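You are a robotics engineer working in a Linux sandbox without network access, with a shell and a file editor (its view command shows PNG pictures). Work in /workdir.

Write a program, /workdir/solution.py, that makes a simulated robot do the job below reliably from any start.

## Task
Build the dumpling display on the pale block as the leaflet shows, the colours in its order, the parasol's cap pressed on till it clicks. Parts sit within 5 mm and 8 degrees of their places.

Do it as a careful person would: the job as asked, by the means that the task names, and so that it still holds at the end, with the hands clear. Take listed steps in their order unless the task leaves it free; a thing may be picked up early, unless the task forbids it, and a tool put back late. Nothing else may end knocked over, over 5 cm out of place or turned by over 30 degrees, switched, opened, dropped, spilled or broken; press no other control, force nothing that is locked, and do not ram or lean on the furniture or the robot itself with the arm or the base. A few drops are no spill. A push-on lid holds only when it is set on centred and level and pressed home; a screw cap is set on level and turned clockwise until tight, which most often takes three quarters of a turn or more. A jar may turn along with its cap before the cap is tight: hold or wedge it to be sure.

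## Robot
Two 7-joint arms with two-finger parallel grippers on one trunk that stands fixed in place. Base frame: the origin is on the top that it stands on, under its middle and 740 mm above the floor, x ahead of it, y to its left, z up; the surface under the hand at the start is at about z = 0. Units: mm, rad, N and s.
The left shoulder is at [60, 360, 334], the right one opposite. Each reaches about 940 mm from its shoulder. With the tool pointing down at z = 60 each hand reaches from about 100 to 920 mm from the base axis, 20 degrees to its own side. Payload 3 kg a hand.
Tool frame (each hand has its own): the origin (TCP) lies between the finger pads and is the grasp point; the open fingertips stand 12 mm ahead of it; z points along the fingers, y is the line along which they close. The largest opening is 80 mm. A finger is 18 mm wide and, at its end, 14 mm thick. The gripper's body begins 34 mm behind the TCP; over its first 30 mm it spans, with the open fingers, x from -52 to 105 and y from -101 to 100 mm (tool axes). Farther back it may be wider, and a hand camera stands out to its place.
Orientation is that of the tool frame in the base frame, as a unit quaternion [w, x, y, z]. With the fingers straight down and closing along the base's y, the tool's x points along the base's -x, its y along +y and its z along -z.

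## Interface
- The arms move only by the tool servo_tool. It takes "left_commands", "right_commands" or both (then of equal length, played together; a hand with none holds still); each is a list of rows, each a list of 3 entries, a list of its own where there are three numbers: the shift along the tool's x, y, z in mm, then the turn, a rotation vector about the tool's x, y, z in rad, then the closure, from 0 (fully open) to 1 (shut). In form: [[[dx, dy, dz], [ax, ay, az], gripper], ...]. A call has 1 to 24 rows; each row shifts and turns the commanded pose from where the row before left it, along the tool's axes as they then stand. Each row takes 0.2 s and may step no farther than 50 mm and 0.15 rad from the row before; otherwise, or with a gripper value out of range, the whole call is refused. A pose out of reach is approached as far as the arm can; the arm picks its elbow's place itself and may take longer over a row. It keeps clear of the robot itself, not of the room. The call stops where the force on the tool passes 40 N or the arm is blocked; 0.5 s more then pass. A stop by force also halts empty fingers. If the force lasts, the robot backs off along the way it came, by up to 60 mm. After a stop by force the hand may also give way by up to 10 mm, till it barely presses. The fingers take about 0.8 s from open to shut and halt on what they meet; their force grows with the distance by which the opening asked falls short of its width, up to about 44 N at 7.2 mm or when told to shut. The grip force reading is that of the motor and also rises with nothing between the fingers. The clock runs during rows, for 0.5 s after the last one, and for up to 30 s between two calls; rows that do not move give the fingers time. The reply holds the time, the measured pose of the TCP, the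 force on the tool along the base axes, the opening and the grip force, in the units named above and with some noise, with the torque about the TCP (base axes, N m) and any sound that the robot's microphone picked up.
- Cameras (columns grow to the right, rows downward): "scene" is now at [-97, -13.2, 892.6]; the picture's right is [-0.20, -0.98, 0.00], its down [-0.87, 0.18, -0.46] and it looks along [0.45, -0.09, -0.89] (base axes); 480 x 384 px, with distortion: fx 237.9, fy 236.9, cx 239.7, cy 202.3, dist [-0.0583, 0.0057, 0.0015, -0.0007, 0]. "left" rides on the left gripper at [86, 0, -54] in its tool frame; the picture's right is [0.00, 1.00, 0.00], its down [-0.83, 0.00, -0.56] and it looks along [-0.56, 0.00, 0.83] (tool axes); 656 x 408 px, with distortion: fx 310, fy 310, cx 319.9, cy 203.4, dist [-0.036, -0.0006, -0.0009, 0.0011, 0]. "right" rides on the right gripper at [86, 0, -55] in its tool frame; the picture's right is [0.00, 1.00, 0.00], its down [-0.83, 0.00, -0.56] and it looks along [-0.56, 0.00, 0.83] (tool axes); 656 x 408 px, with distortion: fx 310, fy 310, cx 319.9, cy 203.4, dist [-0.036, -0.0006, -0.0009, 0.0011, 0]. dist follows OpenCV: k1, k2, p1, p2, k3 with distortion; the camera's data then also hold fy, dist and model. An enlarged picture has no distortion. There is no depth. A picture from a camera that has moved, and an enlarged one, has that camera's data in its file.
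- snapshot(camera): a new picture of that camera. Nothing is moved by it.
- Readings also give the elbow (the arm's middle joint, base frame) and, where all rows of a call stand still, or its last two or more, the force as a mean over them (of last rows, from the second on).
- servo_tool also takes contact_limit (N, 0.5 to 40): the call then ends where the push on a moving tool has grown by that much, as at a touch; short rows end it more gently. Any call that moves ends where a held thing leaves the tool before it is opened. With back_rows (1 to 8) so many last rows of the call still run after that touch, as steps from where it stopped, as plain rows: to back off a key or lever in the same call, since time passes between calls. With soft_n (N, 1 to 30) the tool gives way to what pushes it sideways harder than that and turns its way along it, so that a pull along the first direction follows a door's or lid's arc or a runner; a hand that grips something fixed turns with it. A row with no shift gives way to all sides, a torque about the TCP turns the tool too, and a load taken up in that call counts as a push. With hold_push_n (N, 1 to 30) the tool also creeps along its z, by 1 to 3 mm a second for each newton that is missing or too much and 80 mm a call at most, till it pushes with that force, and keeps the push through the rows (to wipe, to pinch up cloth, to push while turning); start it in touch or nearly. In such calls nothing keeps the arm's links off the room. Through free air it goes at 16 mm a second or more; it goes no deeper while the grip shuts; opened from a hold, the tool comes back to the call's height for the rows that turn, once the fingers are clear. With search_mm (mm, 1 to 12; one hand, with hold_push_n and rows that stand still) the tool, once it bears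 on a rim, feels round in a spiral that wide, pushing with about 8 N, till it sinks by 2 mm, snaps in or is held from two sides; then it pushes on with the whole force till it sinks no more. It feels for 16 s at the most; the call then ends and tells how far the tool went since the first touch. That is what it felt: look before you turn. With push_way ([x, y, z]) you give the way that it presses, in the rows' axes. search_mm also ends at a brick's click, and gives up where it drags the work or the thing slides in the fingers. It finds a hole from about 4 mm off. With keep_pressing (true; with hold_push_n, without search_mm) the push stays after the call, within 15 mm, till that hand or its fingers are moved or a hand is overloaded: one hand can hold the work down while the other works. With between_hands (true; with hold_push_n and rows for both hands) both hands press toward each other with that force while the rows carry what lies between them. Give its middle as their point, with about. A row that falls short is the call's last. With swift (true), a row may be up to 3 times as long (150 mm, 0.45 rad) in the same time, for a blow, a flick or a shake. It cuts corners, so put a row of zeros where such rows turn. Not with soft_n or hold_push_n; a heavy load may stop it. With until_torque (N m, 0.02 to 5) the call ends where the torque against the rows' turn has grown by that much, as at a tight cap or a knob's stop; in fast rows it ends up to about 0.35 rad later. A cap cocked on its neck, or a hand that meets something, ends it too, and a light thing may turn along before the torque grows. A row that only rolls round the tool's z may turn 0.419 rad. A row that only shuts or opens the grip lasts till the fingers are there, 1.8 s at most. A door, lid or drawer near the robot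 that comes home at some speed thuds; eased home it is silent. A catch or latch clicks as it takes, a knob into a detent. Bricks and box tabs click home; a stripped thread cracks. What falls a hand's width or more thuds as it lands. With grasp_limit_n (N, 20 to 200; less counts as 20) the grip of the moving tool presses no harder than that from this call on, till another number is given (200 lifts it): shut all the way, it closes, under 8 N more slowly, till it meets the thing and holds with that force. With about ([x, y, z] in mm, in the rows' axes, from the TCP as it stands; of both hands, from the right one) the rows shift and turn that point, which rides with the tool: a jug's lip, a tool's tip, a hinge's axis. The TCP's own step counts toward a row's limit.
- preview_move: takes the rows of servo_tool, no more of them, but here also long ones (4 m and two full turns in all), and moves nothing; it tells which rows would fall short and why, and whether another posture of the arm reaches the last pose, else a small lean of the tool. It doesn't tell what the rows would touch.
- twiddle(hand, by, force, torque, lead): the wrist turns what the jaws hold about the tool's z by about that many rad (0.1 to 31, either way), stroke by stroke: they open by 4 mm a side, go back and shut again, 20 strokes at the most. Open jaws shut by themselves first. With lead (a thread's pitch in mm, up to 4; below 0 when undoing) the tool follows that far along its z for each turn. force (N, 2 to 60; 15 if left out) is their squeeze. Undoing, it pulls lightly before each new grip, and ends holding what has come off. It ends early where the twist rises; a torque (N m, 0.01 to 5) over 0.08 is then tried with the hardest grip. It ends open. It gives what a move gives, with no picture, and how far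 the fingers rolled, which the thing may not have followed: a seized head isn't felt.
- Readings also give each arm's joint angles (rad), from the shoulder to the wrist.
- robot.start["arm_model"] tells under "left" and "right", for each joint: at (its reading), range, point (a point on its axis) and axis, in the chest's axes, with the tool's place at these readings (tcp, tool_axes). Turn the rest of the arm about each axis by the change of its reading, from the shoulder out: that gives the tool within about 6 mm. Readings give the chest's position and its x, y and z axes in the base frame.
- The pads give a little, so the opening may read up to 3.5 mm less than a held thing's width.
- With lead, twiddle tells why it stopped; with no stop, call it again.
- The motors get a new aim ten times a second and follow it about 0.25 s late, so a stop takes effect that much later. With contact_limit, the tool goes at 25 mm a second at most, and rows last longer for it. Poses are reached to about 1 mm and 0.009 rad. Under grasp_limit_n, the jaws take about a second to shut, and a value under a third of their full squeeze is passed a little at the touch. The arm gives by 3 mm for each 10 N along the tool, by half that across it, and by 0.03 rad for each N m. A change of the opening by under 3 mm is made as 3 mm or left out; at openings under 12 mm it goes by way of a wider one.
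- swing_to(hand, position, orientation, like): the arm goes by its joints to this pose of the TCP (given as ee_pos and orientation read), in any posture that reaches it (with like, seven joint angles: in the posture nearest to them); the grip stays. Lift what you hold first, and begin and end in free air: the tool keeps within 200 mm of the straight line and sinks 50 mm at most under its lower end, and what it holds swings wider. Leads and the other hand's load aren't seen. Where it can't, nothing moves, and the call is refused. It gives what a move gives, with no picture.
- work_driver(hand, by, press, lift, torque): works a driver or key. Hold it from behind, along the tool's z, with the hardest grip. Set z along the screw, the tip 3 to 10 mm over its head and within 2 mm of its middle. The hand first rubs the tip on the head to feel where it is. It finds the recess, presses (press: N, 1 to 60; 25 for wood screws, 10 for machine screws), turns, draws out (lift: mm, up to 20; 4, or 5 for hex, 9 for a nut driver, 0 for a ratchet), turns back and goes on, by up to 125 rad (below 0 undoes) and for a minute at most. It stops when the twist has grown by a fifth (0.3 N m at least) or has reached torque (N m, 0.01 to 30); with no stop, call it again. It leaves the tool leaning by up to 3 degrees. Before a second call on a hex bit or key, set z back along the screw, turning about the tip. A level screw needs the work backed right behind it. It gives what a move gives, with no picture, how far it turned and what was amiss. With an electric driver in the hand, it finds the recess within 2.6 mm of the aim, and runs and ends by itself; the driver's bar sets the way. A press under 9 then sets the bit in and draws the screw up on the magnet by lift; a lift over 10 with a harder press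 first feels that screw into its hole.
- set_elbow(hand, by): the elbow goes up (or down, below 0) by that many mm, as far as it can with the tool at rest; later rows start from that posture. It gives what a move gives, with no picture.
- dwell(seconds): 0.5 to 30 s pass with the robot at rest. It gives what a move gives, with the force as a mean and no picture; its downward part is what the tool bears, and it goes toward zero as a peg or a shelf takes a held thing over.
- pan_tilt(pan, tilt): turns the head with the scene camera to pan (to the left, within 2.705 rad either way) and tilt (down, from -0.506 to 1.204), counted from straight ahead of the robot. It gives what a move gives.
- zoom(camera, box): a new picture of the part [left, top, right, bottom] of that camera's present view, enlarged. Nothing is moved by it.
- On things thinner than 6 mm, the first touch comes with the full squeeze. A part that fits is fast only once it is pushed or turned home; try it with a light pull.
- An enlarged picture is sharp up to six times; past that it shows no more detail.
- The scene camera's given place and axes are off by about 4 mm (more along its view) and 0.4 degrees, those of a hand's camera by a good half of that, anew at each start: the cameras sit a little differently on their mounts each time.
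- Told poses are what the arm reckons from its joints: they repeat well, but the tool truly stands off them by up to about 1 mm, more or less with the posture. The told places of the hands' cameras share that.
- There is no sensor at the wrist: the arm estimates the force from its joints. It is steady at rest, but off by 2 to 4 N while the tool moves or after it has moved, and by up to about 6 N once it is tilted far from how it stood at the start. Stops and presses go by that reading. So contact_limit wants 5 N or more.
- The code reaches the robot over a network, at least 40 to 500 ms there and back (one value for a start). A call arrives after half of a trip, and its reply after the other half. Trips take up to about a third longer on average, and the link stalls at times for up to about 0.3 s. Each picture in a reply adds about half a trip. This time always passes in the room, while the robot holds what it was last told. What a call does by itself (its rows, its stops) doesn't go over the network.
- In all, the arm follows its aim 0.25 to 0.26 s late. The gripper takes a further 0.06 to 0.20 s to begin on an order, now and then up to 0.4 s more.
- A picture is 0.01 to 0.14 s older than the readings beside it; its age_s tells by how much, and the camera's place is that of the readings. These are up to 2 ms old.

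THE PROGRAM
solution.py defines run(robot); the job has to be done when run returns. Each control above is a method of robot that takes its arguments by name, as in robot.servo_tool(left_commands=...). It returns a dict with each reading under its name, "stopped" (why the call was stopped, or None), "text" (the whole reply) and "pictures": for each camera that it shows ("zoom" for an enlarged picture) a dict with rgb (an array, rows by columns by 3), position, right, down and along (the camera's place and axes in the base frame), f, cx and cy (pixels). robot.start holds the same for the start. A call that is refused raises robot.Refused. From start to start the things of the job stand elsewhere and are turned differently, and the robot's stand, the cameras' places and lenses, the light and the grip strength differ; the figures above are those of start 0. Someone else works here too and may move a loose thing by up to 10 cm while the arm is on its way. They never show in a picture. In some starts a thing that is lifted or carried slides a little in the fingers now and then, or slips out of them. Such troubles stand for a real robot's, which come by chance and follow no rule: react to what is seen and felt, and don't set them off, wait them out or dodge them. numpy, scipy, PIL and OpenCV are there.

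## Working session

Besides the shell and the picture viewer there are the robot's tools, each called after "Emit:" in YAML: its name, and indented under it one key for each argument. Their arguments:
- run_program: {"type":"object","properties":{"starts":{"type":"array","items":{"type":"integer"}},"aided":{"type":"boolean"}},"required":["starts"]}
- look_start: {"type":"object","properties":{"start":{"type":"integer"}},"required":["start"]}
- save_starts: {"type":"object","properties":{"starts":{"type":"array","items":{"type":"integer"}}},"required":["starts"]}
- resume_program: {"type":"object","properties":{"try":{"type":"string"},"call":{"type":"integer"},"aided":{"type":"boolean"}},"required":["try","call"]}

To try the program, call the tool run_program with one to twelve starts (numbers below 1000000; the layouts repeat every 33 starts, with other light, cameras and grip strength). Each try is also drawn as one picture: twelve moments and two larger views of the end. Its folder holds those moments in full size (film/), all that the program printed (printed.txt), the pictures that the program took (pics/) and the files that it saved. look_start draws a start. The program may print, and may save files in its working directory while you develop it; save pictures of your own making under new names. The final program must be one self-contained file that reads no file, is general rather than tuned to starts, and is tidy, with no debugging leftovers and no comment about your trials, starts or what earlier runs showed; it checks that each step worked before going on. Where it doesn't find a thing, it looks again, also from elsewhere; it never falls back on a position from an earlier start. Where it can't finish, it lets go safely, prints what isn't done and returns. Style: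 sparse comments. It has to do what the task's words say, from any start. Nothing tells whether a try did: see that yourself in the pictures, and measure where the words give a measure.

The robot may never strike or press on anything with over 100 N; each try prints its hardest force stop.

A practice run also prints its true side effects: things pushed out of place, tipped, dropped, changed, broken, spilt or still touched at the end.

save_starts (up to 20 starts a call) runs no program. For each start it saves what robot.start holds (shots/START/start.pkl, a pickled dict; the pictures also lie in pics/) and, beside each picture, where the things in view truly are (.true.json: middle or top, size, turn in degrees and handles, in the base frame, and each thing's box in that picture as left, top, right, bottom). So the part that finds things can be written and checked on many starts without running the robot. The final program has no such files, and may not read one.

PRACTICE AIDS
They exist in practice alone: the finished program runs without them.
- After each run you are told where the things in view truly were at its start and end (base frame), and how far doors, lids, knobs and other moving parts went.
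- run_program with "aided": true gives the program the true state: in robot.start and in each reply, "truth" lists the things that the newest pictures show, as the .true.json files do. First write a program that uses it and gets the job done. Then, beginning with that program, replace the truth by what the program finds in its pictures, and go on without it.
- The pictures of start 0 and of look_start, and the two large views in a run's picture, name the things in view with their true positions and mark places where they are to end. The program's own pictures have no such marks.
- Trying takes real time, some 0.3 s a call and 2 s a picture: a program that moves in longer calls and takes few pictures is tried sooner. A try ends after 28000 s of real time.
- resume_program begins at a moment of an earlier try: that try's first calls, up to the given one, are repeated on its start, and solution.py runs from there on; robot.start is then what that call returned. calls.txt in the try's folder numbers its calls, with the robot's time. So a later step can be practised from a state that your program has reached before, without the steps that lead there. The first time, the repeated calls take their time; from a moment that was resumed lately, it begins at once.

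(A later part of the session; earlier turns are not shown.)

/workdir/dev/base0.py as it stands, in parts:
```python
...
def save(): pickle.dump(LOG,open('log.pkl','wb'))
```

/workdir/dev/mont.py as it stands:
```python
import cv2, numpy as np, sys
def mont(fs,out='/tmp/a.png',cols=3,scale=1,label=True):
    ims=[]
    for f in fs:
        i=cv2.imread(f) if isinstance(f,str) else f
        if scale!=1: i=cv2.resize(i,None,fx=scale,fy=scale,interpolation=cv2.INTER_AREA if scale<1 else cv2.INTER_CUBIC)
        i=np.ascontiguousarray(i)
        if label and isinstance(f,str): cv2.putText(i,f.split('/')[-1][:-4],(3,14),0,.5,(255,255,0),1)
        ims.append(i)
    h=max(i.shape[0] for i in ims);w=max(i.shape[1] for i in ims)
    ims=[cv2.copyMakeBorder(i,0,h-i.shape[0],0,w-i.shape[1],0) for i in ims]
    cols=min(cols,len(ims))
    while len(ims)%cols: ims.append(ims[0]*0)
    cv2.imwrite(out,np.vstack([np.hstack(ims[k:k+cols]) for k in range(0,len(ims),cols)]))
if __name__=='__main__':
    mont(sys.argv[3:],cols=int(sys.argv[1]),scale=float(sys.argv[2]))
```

View /tmp/a.png

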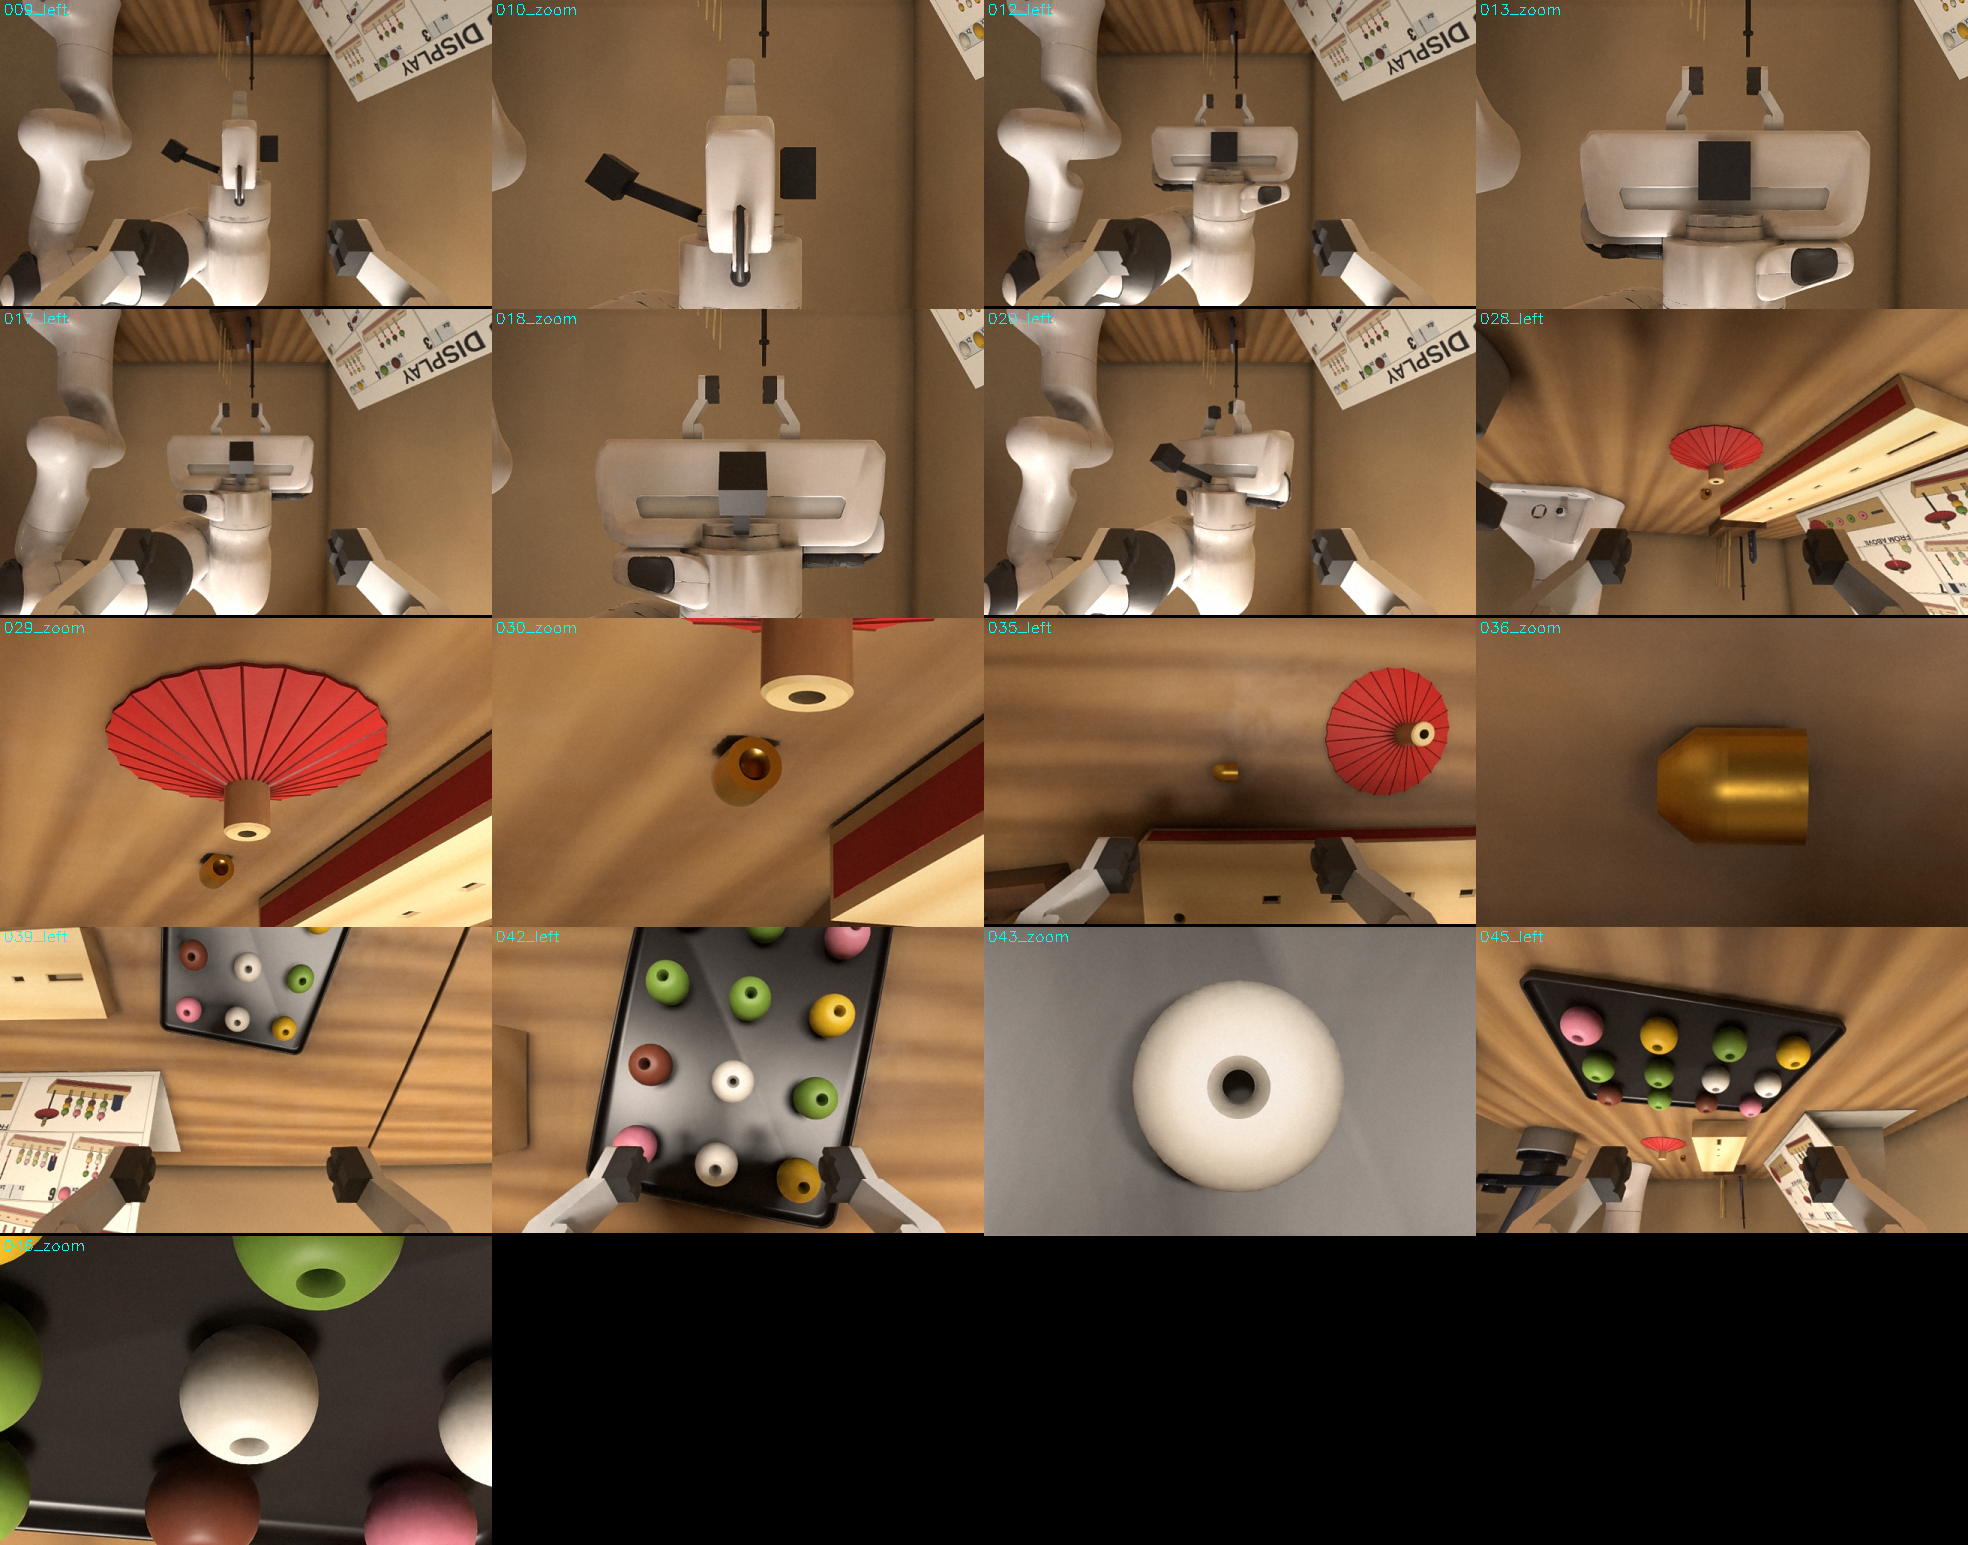

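```bash
cd /workdir; cat > dev/vis0.py <<'E'
import numpy as np, cv2, json, glob, pickle
from scipy.spatial.transform import Rotation as Rot
def load(path):
    d=json.load(open(path[:-4]+'.json')); d['rgb']=cv2.imread(path)[:,:,::-1].copy(); return d
def rotv(w): return cv2.Rodrigues(np.asarray(w,float))[0]
def rz(a): c,s=np.cos(a),np.sin(a); return np.array([[c,-s,0],[s,c,0],[0,0,1.]])
def unit(v): return v/np.linalg.norm(v,axis=-1,keepdims=True)
class View:
    def __init__(s,pic,fix=np.zeros(6)):
        s.rgb=pic['rgb']; s.h,s.w=s.rgb.shape[:2]
        s.C0=np.array(pic['position'],float)
        u,_,vt=np.linalg.svd(np.array([pic['right'],pic['down'],pic['along']],float).T); s.M0=u@vt
        s.f=np.array([pic['f'],pic.get('fy',pic['f'])]); s.c=np.array([pic['cx'],pic['cy']])
        s.dist=np.array(pic.get('dist',np.zeros(5)),float)
        s.img=np.sqrt(cv2.GaussianBlur(s.rgb.astype(np.float32),(0,0),.6)+4)
        s.mount(fix)
    def mount(s,fix):
        s.C=s.C0+s.M0@fix[:3]; s.M=s.M0@rotv(fix[3:6]); return s
    def project(s,P):
        v=(np.asarray(P,float)-s.C)@s.M; z=np.maximum(v[...,2],1)
        x,y=v[...,0]/z,v[...,1]/z; r=np.minimum(x*x+y*y,2.5)
        k1,k2,p1,p2,k3=s.dist; g=1+r*(k1+r*(k2+r*k3))
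        return np.stack([x*g+2*p1*x*y+p2*(r+2*x*x),y*g+p1*(r+2*y*y)+2*p2*x*y],-1)*s.f+s.c
    def ray(s,uv):
        uv=np.asarray(uv,float); K=np.array([[s.f[0],0,s.c[0]],[0,s.f[1],s.c[1]],[0,0,1]])
        p=cv2.undistortPoints(uv.reshape(-1,1,2),K,s.dist).reshape(uv.shape)
        return unit(np.concatenate([p,np.ones(p.shape[:-1]+(1,))],-1)@s.M.T)
    def plane(s,uv,z):
        d=s.ray(uv); return s.C+d*((z-s.C[2])/d[...,2])[...,None]
    def sample(s,uv,img=None):
        img=s.img if img is None else img
        sh=uv.shape[:-1]; uv=uv.reshape(sh[0],-1,2).astype(np.float32)
        return cv2.remap(img,uv[...,0],uv[...,1],cv2.INTER_LINEAR,borderMode=cv2.BORDER_REPLICATE).reshape(sh+img.shape[2:])
    def edges(s,P,T,reach):
        u=s.project(P); t=unit(s.project(P+.1*T)-u+1e-9); n=t[:,::-1]*[1,-1]
        o=np.arange(-reach-1.5,reach+1.6,.5)
        pr=sum(s.sample(u[:,None]+n[:,None]*o[:,None]+t[:,None]*k) for k in (-1.5,0,1.5))/3
        g=np.linalg.norm(pr[:,2:]-pr[:,:-2],axis=2); o=o[1:-1]
        pk=(g[:,1:-1]>=g[:,2:])&(g[:,1:-1]>g[:,:-2])
        i=np.argmax(g[:,1:-1]*pk*np.exp(-.5*(o[1:-1]/reach)**2),1)+1; k=np.arange(len(u))
        a,b,c=g[k,i-1],g[k,i],g[k,i+1]
        d=o[i]+.5*np.clip(.5*(a-c)/np.minimum(a-2*b+c,-1e-6),-1,1)
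        ok=pk.any(1)&(u>2).all(1)&(u<[s.w-3,s.h-3]).all(1)
        return u+n*d[:,None],n,np.clip(b/.5,0,1)**2*ok
def poly(pts,step=3,closed=True,trim=1.):
    pts=np.asarray(pts,float);P=[];T=[]
    for a,b in zip(pts,np.roll(pts,-1,0)) if closed else zip(pts[:-1],pts[1:]):
        L=np.linalg.norm(b-a); t=(b-a)/L
        s=np.linspace(min(trim,L/3),L-min(trim,L/3),max(2,int(L/step))); P.append(a+s[:,None]*t);T.append(np.tile(t,(len(s),1)))
    return np.vstack(P),np.vstack(T)
def rect(cx,cy,a,b,z): return [[cx-a/2,cy-b/2,z],[cx+a/2,cy-b/2,z],[cx+a/2,cy+b/2,z],[cx-a/2,cy+b/2,z]]
def fit(views,model,x,sig,reaches=(8,4,2,1.5),setup=None):
    x=np.array(x,float);x0=x.copy();sig=np.array(sig,float)
    for reach in reaches:
        if setup: setup(x)
        obs=[v.edges(*model(x,v),reach) for v in views]
        w0=np.concatenate([o[2] for o in obs])
        def res(x):
            if setup: setup(x)
            return np.concatenate([((v.project(model(x,v)[0])-o[0])*o[1]).sum(1) for v,o in zip(views,obs)])
        r=res(x); J=np.stack([(res(x+np.eye(len(x))[i]*sig[i]*1e-3)-r)*1e3 for i in range(len(x))],1)
        d=np.zeros(len(x))
        for c in np.geomspace(reach,max(.4,reach/5),6):
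            w=w0/(1+((r+J@d)/c)**2)**2
            d=-np.linalg.solve(J.T@(J*w[:,None])+np.eye(len(x)),J.T@(w*r)+(x-x0)/sig)
        x=x+d*sig
    r=res(x)
    return x,r,w0
def draw(v,P,name=None,k=2,col=(0,255,0),im=None):
    if im is None: im=cv2.resize(v.rgb[:,:,::-1],None,fx=k,fy=k,interpolation=cv2.INTER_CUBIC)
    for u in v.project(P):
        if np.abs(u).max()<5000: cv2.circle(im,tuple(np.round((u+.5)*k-.5).astype(int)),1 if k>1 else 0,col,-1)
    if name: cv2.imwrite(name,im)
    return im
E
cat > dev/t1.py <<'E'
import sys; sys.path.insert(0,'dev')
from vis0 import *
from mont import mont
np.set_printoptions(precision=3,suppress=True,linewidth=150)
log=pickle.load(open('runs/007_start3/log.pkl','rb'))
V=[View(l['pic']) for l in log if l['tag']=='block']
v=V[0]; print(v.plane(np.array([[92,106],[385,104],[385,183],[92,184]])/.75,32))
print(v.plane(np.array([[114.5,160],[174,145],[220,145],[265,145],[310,145],[340,144],[374,144]])/.75,32))
def model(x,v):
    P,T=poly(rect(0,0,1,1,0),step=.012,trim=.02); P=P*[x[3],x[4],1]+[0,0,x[5]]
    R=rz(x[2]); return P@R.T+[x[0],x[1],0],T@R.T
def setup(x):
    for v in V: v.mount(x[6:])
x,r,w=fit(V,model,[360,-95,-np.pi/2,330,90,32,0,0,0,0,0,0],[10,10,.1,20,20,10,3,3,3,.005,.005,.005],(10,6,4,2,1.5,1.5),setup)
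print(x,np.degrees(x[9:]))
for v,rr,ww in zip(V,r.reshape(len(V),-1),w.reshape(len(V),-1)):
    m=(ww>.5)&(abs(rr)<1.5)
    y,r2,w2=fit([v],lambda y,v:model(np.r_[y[:3],x[3:5],y[3]],v),np.r_[x[:3],x[5]],[10,10,.1,10],(2,1.5))
    print(m.sum(),rr[m].std(),y-np.r_[x[:3],x[5]],r2[m].std())
np.save('/tmp/fixR3.npy',x[6:])
E
python3 dev/t1.py
cat > solution.py <<'E'
import numpy as np
def run(robot):
    seen={}
    r=robot.pan_tilt(pan=-1.0,tilt=0.5)
    r=robot.snapshot(camera='scene')
    for t in r['truth']: seen[t['name']]=t
    r=robot.pan_tilt(pan=-1.2,tilt=0.75)
    r=robot.snapshot(camera='scene')
    for t in r['truth']: seen[t['name']]=t
    r=robot.pan_tilt(pan=0,tilt=0.3)
    r=robot.snapshot(camera='scene')
    for t in r['truth']: seen[t['name']]=t
    for t in seen.values(): print(t)
E
```

```text
[[ 314.334 -269.929   32.   ]
 [ 313.187   85.801   32.   ]
 [ 408.696   85.743   32.   ]
 [ 409.473 -270.31    32.   ]]
[[ 380.149 -241.768   32.   ]
 [ 362.152 -168.708   32.   ]
 [ 362.291 -113.355   32.   ]
 [ 362.419  -59.564   32.   ]
 [ 362.543   -5.683   32.   ]
 [ 361.422   30.512   32.   ]
 [ 361.504   72.011   32.   ]]
[ 360.184 -102.511   -1.57   346.263   97.017   32.726   -2.478   -1.755   -5.022    0.001    0.001    0.002] [0.035 0.055 0.101]
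258 0.5715002927431778 [-0.621 -0.351 -0.    -0.468] 0.19021769770137947
258 0.32446219756601286 [ 0.018  0.372 -0.     0.386] 0.2041176472973899
205 0.5120525803985668 [ 0.459 -0.1   -0.002 -0.554] 0.22824770243328607
204 0.338328203707114 [-0.119 -0.698 -0.001  0.111] 0.2505414936990979
243 0.27407956451195126 [ 0.186 -0.412  0.002 -0.242] 0.1273113988730457
158 0.28222821350288735 [-0.142 -0.502 -0.002 -0.198] 0.13612823372810814
262 0.30611153237244854 [-0.168  0.084  0.002  0.04 ] 0.24105997771725676
```

Emit:
run_program:
  starts: [3]
  aided: true

```text
start 3: the program ran to its end; ended at 5 s after 6 calls; force stops 0; side effects: none; picture: runs/010_start3/film.png
truly, at the start (base frame, mm): bamboo stick middle [372.0, -378.0, 85.0], turned -81.0 degrees; bamboo stick middle [379.0, -422.0, 85.0], turned -81.0 degrees; bamboo stick middle [386.0, -467.0, 85.0], turned -81.0 degrees; bamboo stick middle [393.0, -511.0, 85.0], turned -81.0 degrees; green dumpling middle [281.0, 209.0, 18.0], turned -102.0 degrees; white dumpling middle [415.0, 245.0, 18.0], turned -102.0 degrees; pink dumpling middle [245.0, 343.0, 18.0], turned -102.0 degrees; brown dumpling middle [341.0, 197.0, 18.0], turned -102.0 degrees; yellow dumpling middle [305.0, 331.0, 18.0], turned -102.0 degrees; green dumpling middle [366.0, 318.0, 18.0], turned -102.0 degrees; green dumpling middle [232.0, 282.0, 18.0], turned -102.0 degrees; white dumpling middle [354.0, 257.0, 18.0], turned -102.0 degrees; pink dumpling middle [402.0, 184.0, 18.0], turned -102.0 degrees; brown dumpling middle [220.0, 221.0, 18.0], turned -102.0 degrees; yellow dumpling middle [427.0, 306.0, 18.0], turned -102.0 degrees; green dumpling middle [293.0, 270.0, 18.0], turned -102.0 degrees
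truly, at the end (base frame, mm): blue sign middle [440.0, -388.0, 63.0], turned -81.0 degrees; parasol pole middle [454.0, -479.0, 102.0], turned -81.0 degrees; display leaflet middle [601.0, -83.0, 133.0], turned -89.0 degrees; stick holder middle [415.0, -437.0, 16.0], turned -81.0 degrees
{'name': 'bamboo stick', 'centre': [393.0, -511.0, 85.0], 'size': [11.0, 4.0, 150.0], 'yaw': -81.0, 'tilt': 2, 'foot_top_z': [10.0, 160.0]}
{'name': 'blue sign', 'centre': [440.0, -388.0, 63.0], 'size': [40.0, 6.0, 90.0], 'yaw': -81.0, 'tilt': 0, 'foot_top_z': [18.0, 108.0]}
{'name': 'parasol pole', 'centre': [454.0, -479.0, 102.0], 'size': [15.0, 15.0, 184.0], 'yaw': -81.0, 'tilt': 0, 'foot_top_z': [10.0, 194.0]}
{'name': 'display leaflet', 'centre': [601.0, -83.0, 133.0], 'size': [420.0, 193.0, 265.0], 'yaw': -89.0, 'tilt': 0, 'foot_top_z': [0.0, 265.0]}
{'name': 'stick holder', 'centre': [415.0, -437.0, 16.0], 'size': [180.0, 110.0, 32.0], 'yaw': -81.0, 'tilt': 0, 'foot_top_z': [0.0, 32.0]}
{'name': 'display block', 'centre': [360.0, -95.0, 16.0], 'size': [360.0, 96.0, 32.0], 'yaw': -90.0, 'tilt': 0, 'foot_top_z': [0.0, 32.0]}
{'name': 'parasol canopy', 'centre': [230.0, -71.0, 19.0], 'size': [106.0, 106.0, 38.0], 'yaw': -83.0, 'tilt': 0, 'foot_top_z': [0.0, 38.0]}
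{'name': 'parasol cap', 'centre': [260.0, -209.0, 8.0], 'size': [16.0, 16.0, 20.0], 'yaw': -91.0, 'tilt': 90, 'foot_top_z': [0.0, 16.0]}
```

```bash
cd /workdir; D=$(ls -d runs/* | tail -1); cat $D/printed.txt
```

```text
{'name': 'bamboo stick', 'centre': [393.0, -511.0, 85.0], 'size': [11.0, 4.0, 150.0], 'yaw': -81.0, 'tilt': 2, 'foot_top_z': [10.0, 160.0]}
{'name': 'blue sign', 'centre': [440.0, -388.0, 63.0], 'size': [40.0, 6.0, 90.0], 'yaw': -81.0, 'tilt': 0, 'foot_top_z': [18.0, 108.0]}
{'name': 'parasol pole', 'centre': [454.0, -479.0, 102.0], 'size': [15.0, 15.0, 184.0], 'yaw': -81.0, 'tilt': 0, 'foot_top_z': [10.0, 194.0]}
{'name': 'display leaflet', 'centre': [601.0, -83.0, 133.0], 'size': [420.0, 193.0, 265.0], 'yaw': -89.0, 'tilt': 0, 'foot_top_z': [0.0, 265.0]}
{'name': 'stick holder', 'centre': [415.0, -437.0, 16.0], 'size': [180.0, 110.0, 32.0], 'yaw': -81.0, 'tilt': 0, 'foot_top_z': [0.0, 32.0]}
{'name': 'display block', 'centre': [360.0, -95.0, 16.0], 'size': [360.0, 96.0, 32.0], 'yaw': -90.0, 'tilt': 0, 'foot_top_z': [0.0, 32.0]}
{'name': 'parasol canopy', 'centre': [230.0, -71.0, 19.0], 'size': [106.0, 106.0, 38.0], 'yaw': -83.0, 'tilt': 0, 'foot_top_z': [0.0, 38.0]}
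{'name': 'parasol cap', 'centre': [260.0, -209.0, 8.0], 'size': [16.0, 16.0, 20.0], 'yaw': -91.0, 'tilt': 90, 'foot_top_z': [0.0, 16.0]}
```

```bash
cd /workdir; cat > dev/t1.py <<'E'
import sys; sys.path.insert(0,'dev')
from vis0 import *
from mont import mont
np.set_printoptions(precision=3,suppress=True,linewidth=150)
log=pickle.load(open('runs/007_start3/log.pkl','rb'))
V=[View(l['pic']) for l in log if l['tag']=='block']
Z=[View(l['pic']) for l in log if l['tag']=='blockz']
def model(x,v):
    P,T=poly(rect(0,0,1,1,0),step=.012,trim=.02); P=P*[x[3],x[4],1]+[0,0,x[5]]
    R=rz(x[2]); return P@R.T+[x[0],x[1],0],T@R.T
def setup(x):
    for v in V+Z: v.mount(x[6:])
for free in (1,.001):
  x,r,w=fit(V,model,[360,-95,-np.pi/2,360,96,32,0,0,0,0,0,0],[10,10,.1,20*free,20*free,10,3,3,3,.005,.005,.005],(10,6,4,2,1.5,1.5),setup)
  print(x,np.degrees(x[9:]))
  for v,rr,ww in zip(V,r.reshape(len(V),-1),w.reshape(len(V),-1)):
    m=(ww>.5)&(abs(rr)<1.5)
    y,r2,w2=fit([v],lambda y,v:model(np.r_[y[:3],x[3:5],y[3]],v),np.r_[x[:3],x[5]],[10,10,.1,10],(2,1.5))
    print(m.sum(),rr[m].std().round(2),y-np.r_[x[:3],x[5]],r2[m].std().round(2))
np.save('/tmp/fixR3.npy',x[6:])
R=rz(x[2]);o=np.r_[x[:2],0]
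v=V[0]
print((v.plane(np.array([[114.5,160],[174,145],[220,145],[265,145],[310,145],[340,144],[374,144]])/.75,32)-o)@R)
# rectified
ims=[]
for v in (Z[0],Z[1],Z[4],V[0],V[1]):
    a,b=np.meshgrid(np.arange(-185,185,.2),np.arange(25,-12,-.2)); P=np.stack([a,b,a*0+x[5]],-1)@R.T+o
    ims.append(v.sample(v.project(P),v.rgb)[:,:,::-1])
cv2.imwrite('/tmp/a.png',np.vstack(ims))
for a0 in (-87,-33,21,75):
  for v in Z[:2]:
    def m2(y,v):
        P,T=poly(rect(0,0,1,1,0),step=.08,trim=.15); P=P*[y[2],y[3],1]+[y[0],y[1],y[4]]
        return P@R.T+o,T@R.T
    y1=fit([v],m2,[a0,0,12,4.8,x[5]-1.5],[3,3,1,1,.001],(4,3,2,2))[0]
    y2=fit([v],m2,[*y1[:2],15,7.8,x[5]],[3,3,1,1,.001],(2,2))[0]
    print(y1,y2)
E
python3 dev/t1.py
```

```text
[360.323 -94.353  -1.567 356.393  95.332  33.149  -2.5    -1.893  -1.146  -0.      0.001  -0.002] [-0.008  0.071 -0.133]
332 0.48 [-0.507 -0.186  0.     0.146] 0.17
332 0.28 [0.026 0.239 0.    0.062] 0.16
236 0.48 [ 0.42   0.151 -0.002 -0.118] 0.19
242 0.43 [-0.109 -0.553 -0.001  0.263] 0.1
236 0.33 [ 0.246 -0.292  0.002 -0.189] 0.12
231 0.19 [-0.068  0.082 -0.001 -0.182] 0.13
321 0.52 [-0.699 -0.074  0.005  0.051] 0.13
[360.165 -94.433  -1.566 359.998  96.008  32.858  -2.492  -2.301  -3.301  -0.001   0.001  -0.002] [-0.049  0.065 -0.136]
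332 0.56 [-0.651 -0.176  0.    -0.195] 0.15
332 0.28 [-0.082  0.265  0.001  0.152] 0.18
236 0.45 [ 0.379  0.189 -0.002 -0.076] 0.17
242 0.42 [-0.16  -0.554 -0.001  0.335] 0.13
236 0.36 [0.322 0.504 0.002 0.4  ] 0.12
231 0.21 [ 0.018 -0.61  -0.001  0.38 ] 0.13
316 0.47 [-0.758 -0.063  0.005  0.088] 0.13
[[ 151.275   17.722   32.   ]
 [  77.374   -0.333   32.   ]
 [  21.389   -0.084   32.   ]
 [ -33.041    0.152   32.   ]
 [ -87.585    0.383   32.   ]
 [-124.242   -0.68    32.   ]
 [-166.28    -0.515   32.   ]]
[-88.065   0.534  11.694   4.615  31.358] [-88.13    0.515  14.828   7.839  32.858]
[-88.241   0.37   11.655   4.621  31.358] [-88.228   0.381  14.787   7.878  32.858]
[-32.996   0.475  11.683   4.618  31.358] [-33.09    0.441  14.734   7.741  32.858]
[-33.161   0.409  11.666   4.557  31.358] [-33.164   0.41   14.711   7.801  32.858]
[21.953  0.457 11.678  4.667 31.358] [21.983  0.488 14.836  7.691 32.858]
[21.895  0.453 11.616  4.52  31.358] [21.866  0.449 14.733  7.739 32.858]
[76.236  0.445 12.753  4.594 31.358] [76.841  0.509 14.752  7.753 32.858]
[75.245  0.524 10.543  4.543 31.358] [74.534  0.604 14.974  7.567 32.858]
```

View /tmp/a.png

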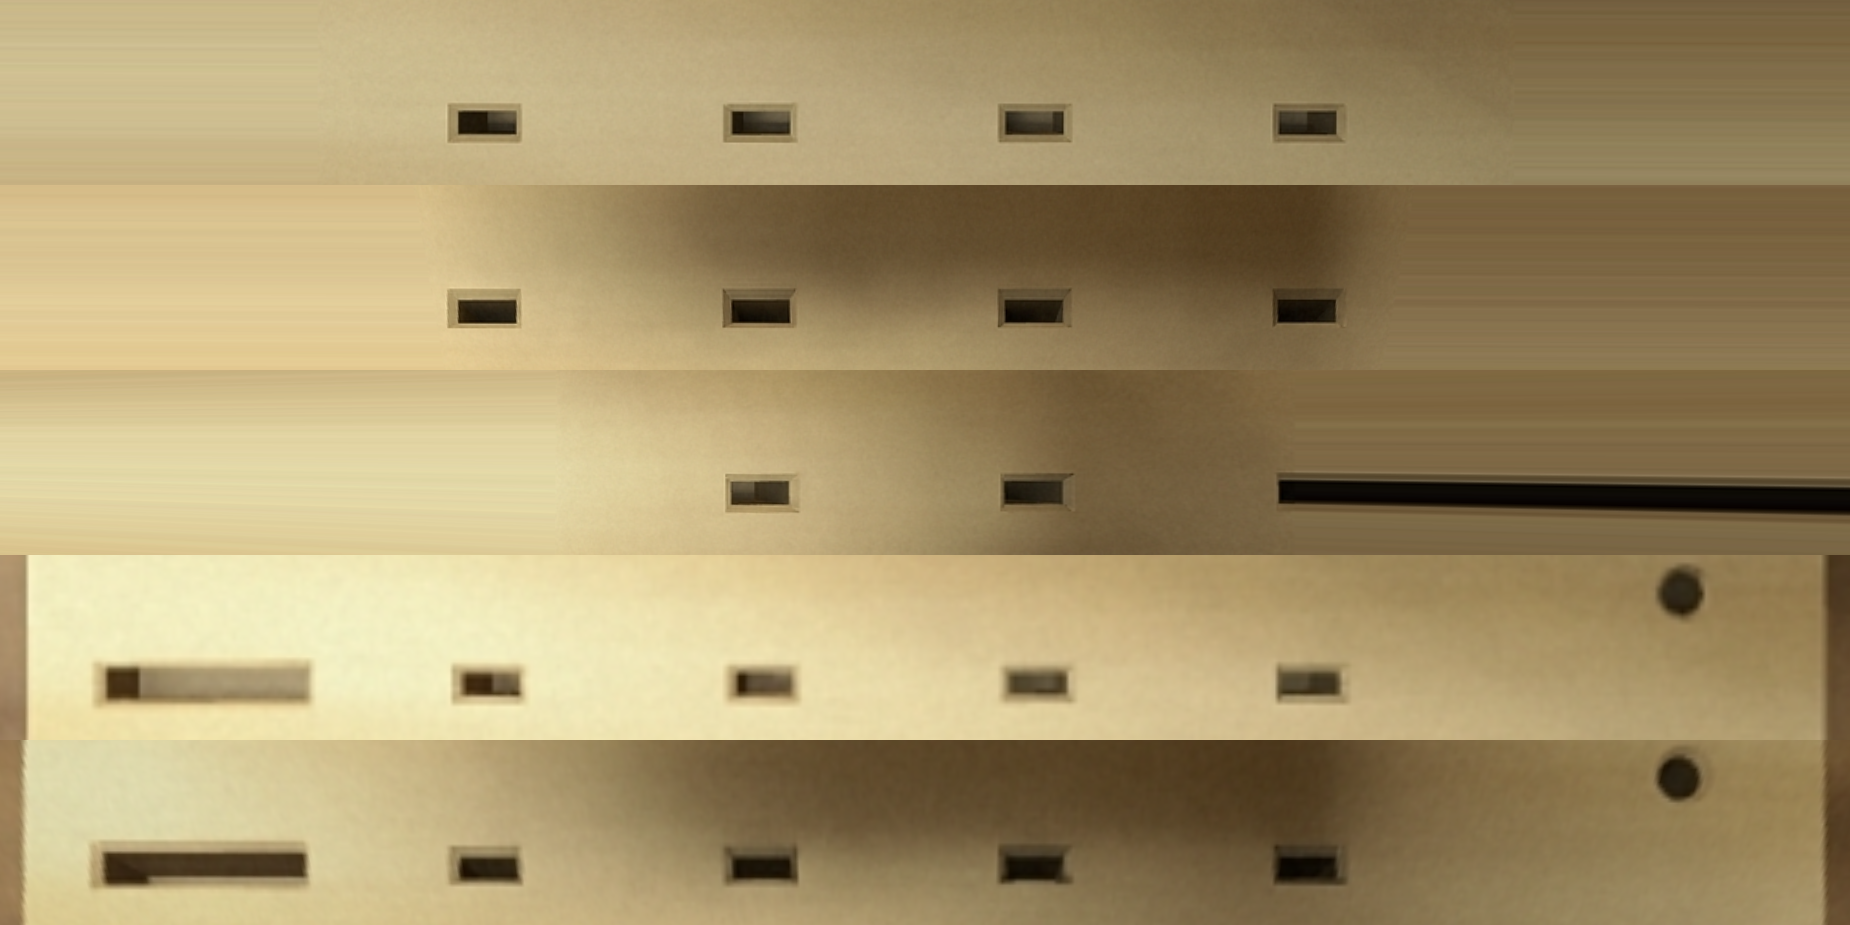

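```bash
cd /workdir; cat > dev/t2.py <<'E'
import sys; sys.path.insert(0,'dev')
from vis0 import *
from mont import mont
np.set_printoptions(precision=0,suppress=True,linewidth=150)
ims=[]
for s in range(33):
    d=pickle.load(open(f'shots/{s}/start.pkl','rb')); v=View(d['pictures']['scene'])
    T=json.load(open(f'shots/{s}/pics/000_scene.true.json'))['things']
    st=np.array([t['centre'] for t in T if 'stick' in t['name']]); be=np.array([t['centre'] for t in T if 'dump' in t['name']])
    r=np.linalg.norm(st[:,:2]-[60,-360],axis=1); rb=np.linalg.norm(be[:,:2]-[60,360],axis=1)
    print(s,'sticks',st[:,:2].mean(0),T[0]['yaw'],'rmin %d'%r.min(),'ymin',st[:,1].min(),'tray',be[:,:2].mean(0),T[6]['yaw'],'rmin %d'%rb.min(),len(T),{t['name'] for t in T}-{'bamboo stick'}-{t['name'] for t in T if 'dump' in t['name']},d['left_ee_pos'],d['right_ee_pos'])
    y,x=np.meshgrid(np.arange(450,-850,-2.7),np.arange(800,-20,-2.7)); P=np.stack([x,y,x*0+10],-1)
    im=v.sample(v.project(P),v.rgb)[:,:,::-1].copy()
    for gx in range(0,800,100):
        for gy in range(-800,450,100): cv2.circle(im,(int((450-gy)/2.7),int((800-gx)/2.7)),1,(255,255,0) if gy and gx!=500 else (0,0,255),-1)
    cv2.putText(im,str(s),(5,20),0,.7,(255,0,0),2); ims.append(im)
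mont(ims[:20],'/tmp/a.png',4); mont(ims[20:],'/tmp/b.png',4)
E
python3 dev/t2.py
```

```text
0 sticks [ 388. -427.] -104.0 rmin 335 ymin -492.0 tray [314. 252.] -113.0 rmin 183 16 set() [541.7, 218.9, 312.5] [466.3, -298.5, 284.0]
1 sticks [ 373. -238.] -89.0 rmin 318 ymin -305.0 tray [398. 396.] -92.0 rmin 243 16 set() [438.3, 338.0, 326.6] [613.4, 14.9, 332.4]
2 sticks [ 423. -422.] -92.0 rmin 365 ymin -490.0 tray [311. 246.] -105.0 rmin 180 16 set() [648.0, 255.9, 314.1] [486.5, -248.0, 337.2]
3 sticks [ 382. -444.] -81.0 rmin 312 ymin -511.0 tray [323. 264.] -102.0 rmin 185 16 set() [591.1, 259.0, 339.4] [579.6, -343.2, 300.6]
4 sticks [ 407. -336.] -89.0 rmin 347 ymin -403.0 tray [328. 346.] -67.0 rmin 158 16 set() [575.8, 334.6, 263.1] [468.7, -126.4, 250.5]
5 sticks [ 289. -394.] -89.0 rmin 229 ymin -461.0 tray [298. 306.] -91.0 rmin 147 16 set() [483.1, 282.9, 274.4] [592.3, -154.3, 275.9]
6 sticks [ 354. -390.] -59.0 rmin 261 ymin -448.0 tray [305. 303.] -103.0 rmin 158 16 set() [511.1, 206.5, 311.4] [588.0, -190.0, 337.0]
7 sticks [ 378. -328.] -83.0 rmin 319 ymin -373.0 tray [362. 391.] -82.0 rmin 202 16 {'parasol pole', 'blue sign'} [515.5, 431.7, 287.3] [555.3, -82.9, 348.4]
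8 sticks [ 401. -451.] -93.0 rmin 352 ymin -451.0 tray [314. 231.] -79.0 rmin 173 16 {'parasol pole', 'blue sign', 'display leaflet'} [593.2, 147.6, 299.3] [626.1, -278.8, 324.3]
9 sticks [ 428. -393.] -62.0 rmin 338 ymin -453.0 tray [425. 297.] -85.0 rmin 267 16 set() [553.8, 315.2, 253.1] [545.4, -139.1, 270.0]
10 sticks [ 347. -415.] -87.0 rmin 284 ymin -475.0 tray [408. 256.] -91.0 rmin 259 16 {'blue sign'} [560.1, 194.6, 329.6] [584.4, -267.5, 325.2]
11 sticks [ 228. -345.] -84.0 rmin 170 ymin -412.0 tray [286. 308.] -94.0 rmin 140 16 set() [505.9, 378.6, 342.7] [515.4, -148.7, 323.5]
12 sticks [ 368. -352.] -81.0 rmin 305 ymin -418.0 tray [406. 346.] -84.0 rmin 249 16 set() [529.6, 352.1, 307.5] [611.4, -141.7, 336.2]
13 sticks [ 386. -320.] -75.0 rmin 326 ymin -393.0 tray [329. 357.] -112.0 rmin 162 16 {'blue sign'} [528.8, 305.6, 249.3] [673.8, -177.1, 300.0]
14 sticks [ 330. -390.] -94.0 rmin 271 ymin -457.0 tray [349. 222.] -85.0 rmin 209 16 set() [533.0, 194.2, 313.7] [549.6, -313.6, 266.6]
15 sticks [ 357. -402.] -81.0 rmin 287 ymin -469.0 tray [349. 244.] -95.0 rmin 207 16 set() [477.7, 212.8, 353.2] [562.6, -295.2, 333.3]
16 sticks [ 426. -456.] -73.0 rmin 346 ymin -520.0 tray [339. 255.] -79.0 rmin 186 16 set() [642.0, 264.2, 259.3] [531.0, -228.0, 316.2]
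17 sticks [ 259. -293.] -88.0 rmin 202 ymin -338.0 tray [354. 388.] -88.0 rmin 186 16 {'parasol canopy', 'parasol pole', 'blue sign', 'display leaflet'} [502.8, 444.6, 277.5] [592.6, -75.8, 277.7]
18 sticks [ 348. -330.] -93.0 rmin 286 ymin -397.0 tray [403. 358.] -86.0 rmin 250 16 set() [469.5, 390.4, 299.8] [523.3, -104.2, 350.0]
19 sticks [ 408. -334.] -81.0 rmin 347 ymin -400.0 tray [285. 328.] -103.0 rmin 127 16 {'blue sign'} [498.3, 354.8, 288.2] [548.2, -109.6, 277.2]
20 sticks [ 410. -326.] -117.0 rmin 321 ymin -386.0 tray [324. 342.] -80.0 rmin 163 16 set() [551.0, 306.1, 260.1] [676.7, -117.5, 298.2]
21 sticks [ 357. -321.] -119.0 rmin 264 ymin -380.0 tray [305. 335.] -106.0 rmin 150 16 set() [505.4, 326.6, 345.1] [496.6, -158.0, 303.7]
22 sticks [ 407. -254.] -93.0 rmin 355 ymin -277.0 tray [318. 389.] -108.0 rmin 135 16 {'parasol canopy', 'parasol pole', 'blue sign', 'display leaflet'} [476.1, 393.5, 348.0] [556.8, -57.3, 304.6]
23 sticks [ 399. -427.] -96.0 rmin 344 ymin -494.0 tray [458. 234.] -91.0 rmin 312 16 set() [590.3, 140.9, 282.5] [482.5, -218.1, 299.2]
24 sticks [ 397. -450.] -91.0 rmin 338 ymin -517.0 tray [284. 257.] -109.0 rmin 153 16 set() [609.2, 254.6, 270.8] [511.5, -267.2, 271.7]
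25 sticks [ 359. -463.] -73.0 rmin 278 ymin -520.0 tray [309. 251.] -111.0 rmin 179 16 {'blue sign'} [535.5, 164.8, 278.6] [493.8, -218.5, 269.0]
26 sticks [ 392. -340.] -94.0 rmin 331 ymin -362.0 tray [346. 400.] -99.0 rmin 184 16 {'parasol pole', 'blue sign'} [551.1, 384.1, 251.1] [555.5, -71.4, 267.7]
27 sticks [ 356. -261.] -79.0 rmin 309 ymin -327.0 tray [381. 413.] -106.0 rmin 214 16 set() [446.1, 381.3, 348.3] [533.9, -38.0, 288.1]
28 sticks [ 378. -360.] -55.0 rmin 284 ymin -415.0 tray [326. 326.] -78.0 rmin 162 16 set() [568.9, 392.0, 354.2] [522.3, -116.4, 322.4]
29 sticks [ 321. -321.] -105.0 rmin 244 ymin -386.0 tray [306. 347.] -103.0 rmin 150 16 set() [482.2, 276.2, 289.0] [533.0, -79.0, 324.8]Traceback (most recent call last):
  File "/workdir/dev/t2.py", line 10, in <module>
    r=np.linalg.norm(st[:,:2]-[60,-360],axis=1); rb=np.linalg.norm(be[:,:2]-[60,360],axis=1)
                     ~~^^^^^^
IndexError: too many indices for array: array is 1-dimensional, but 2 were indexed
```

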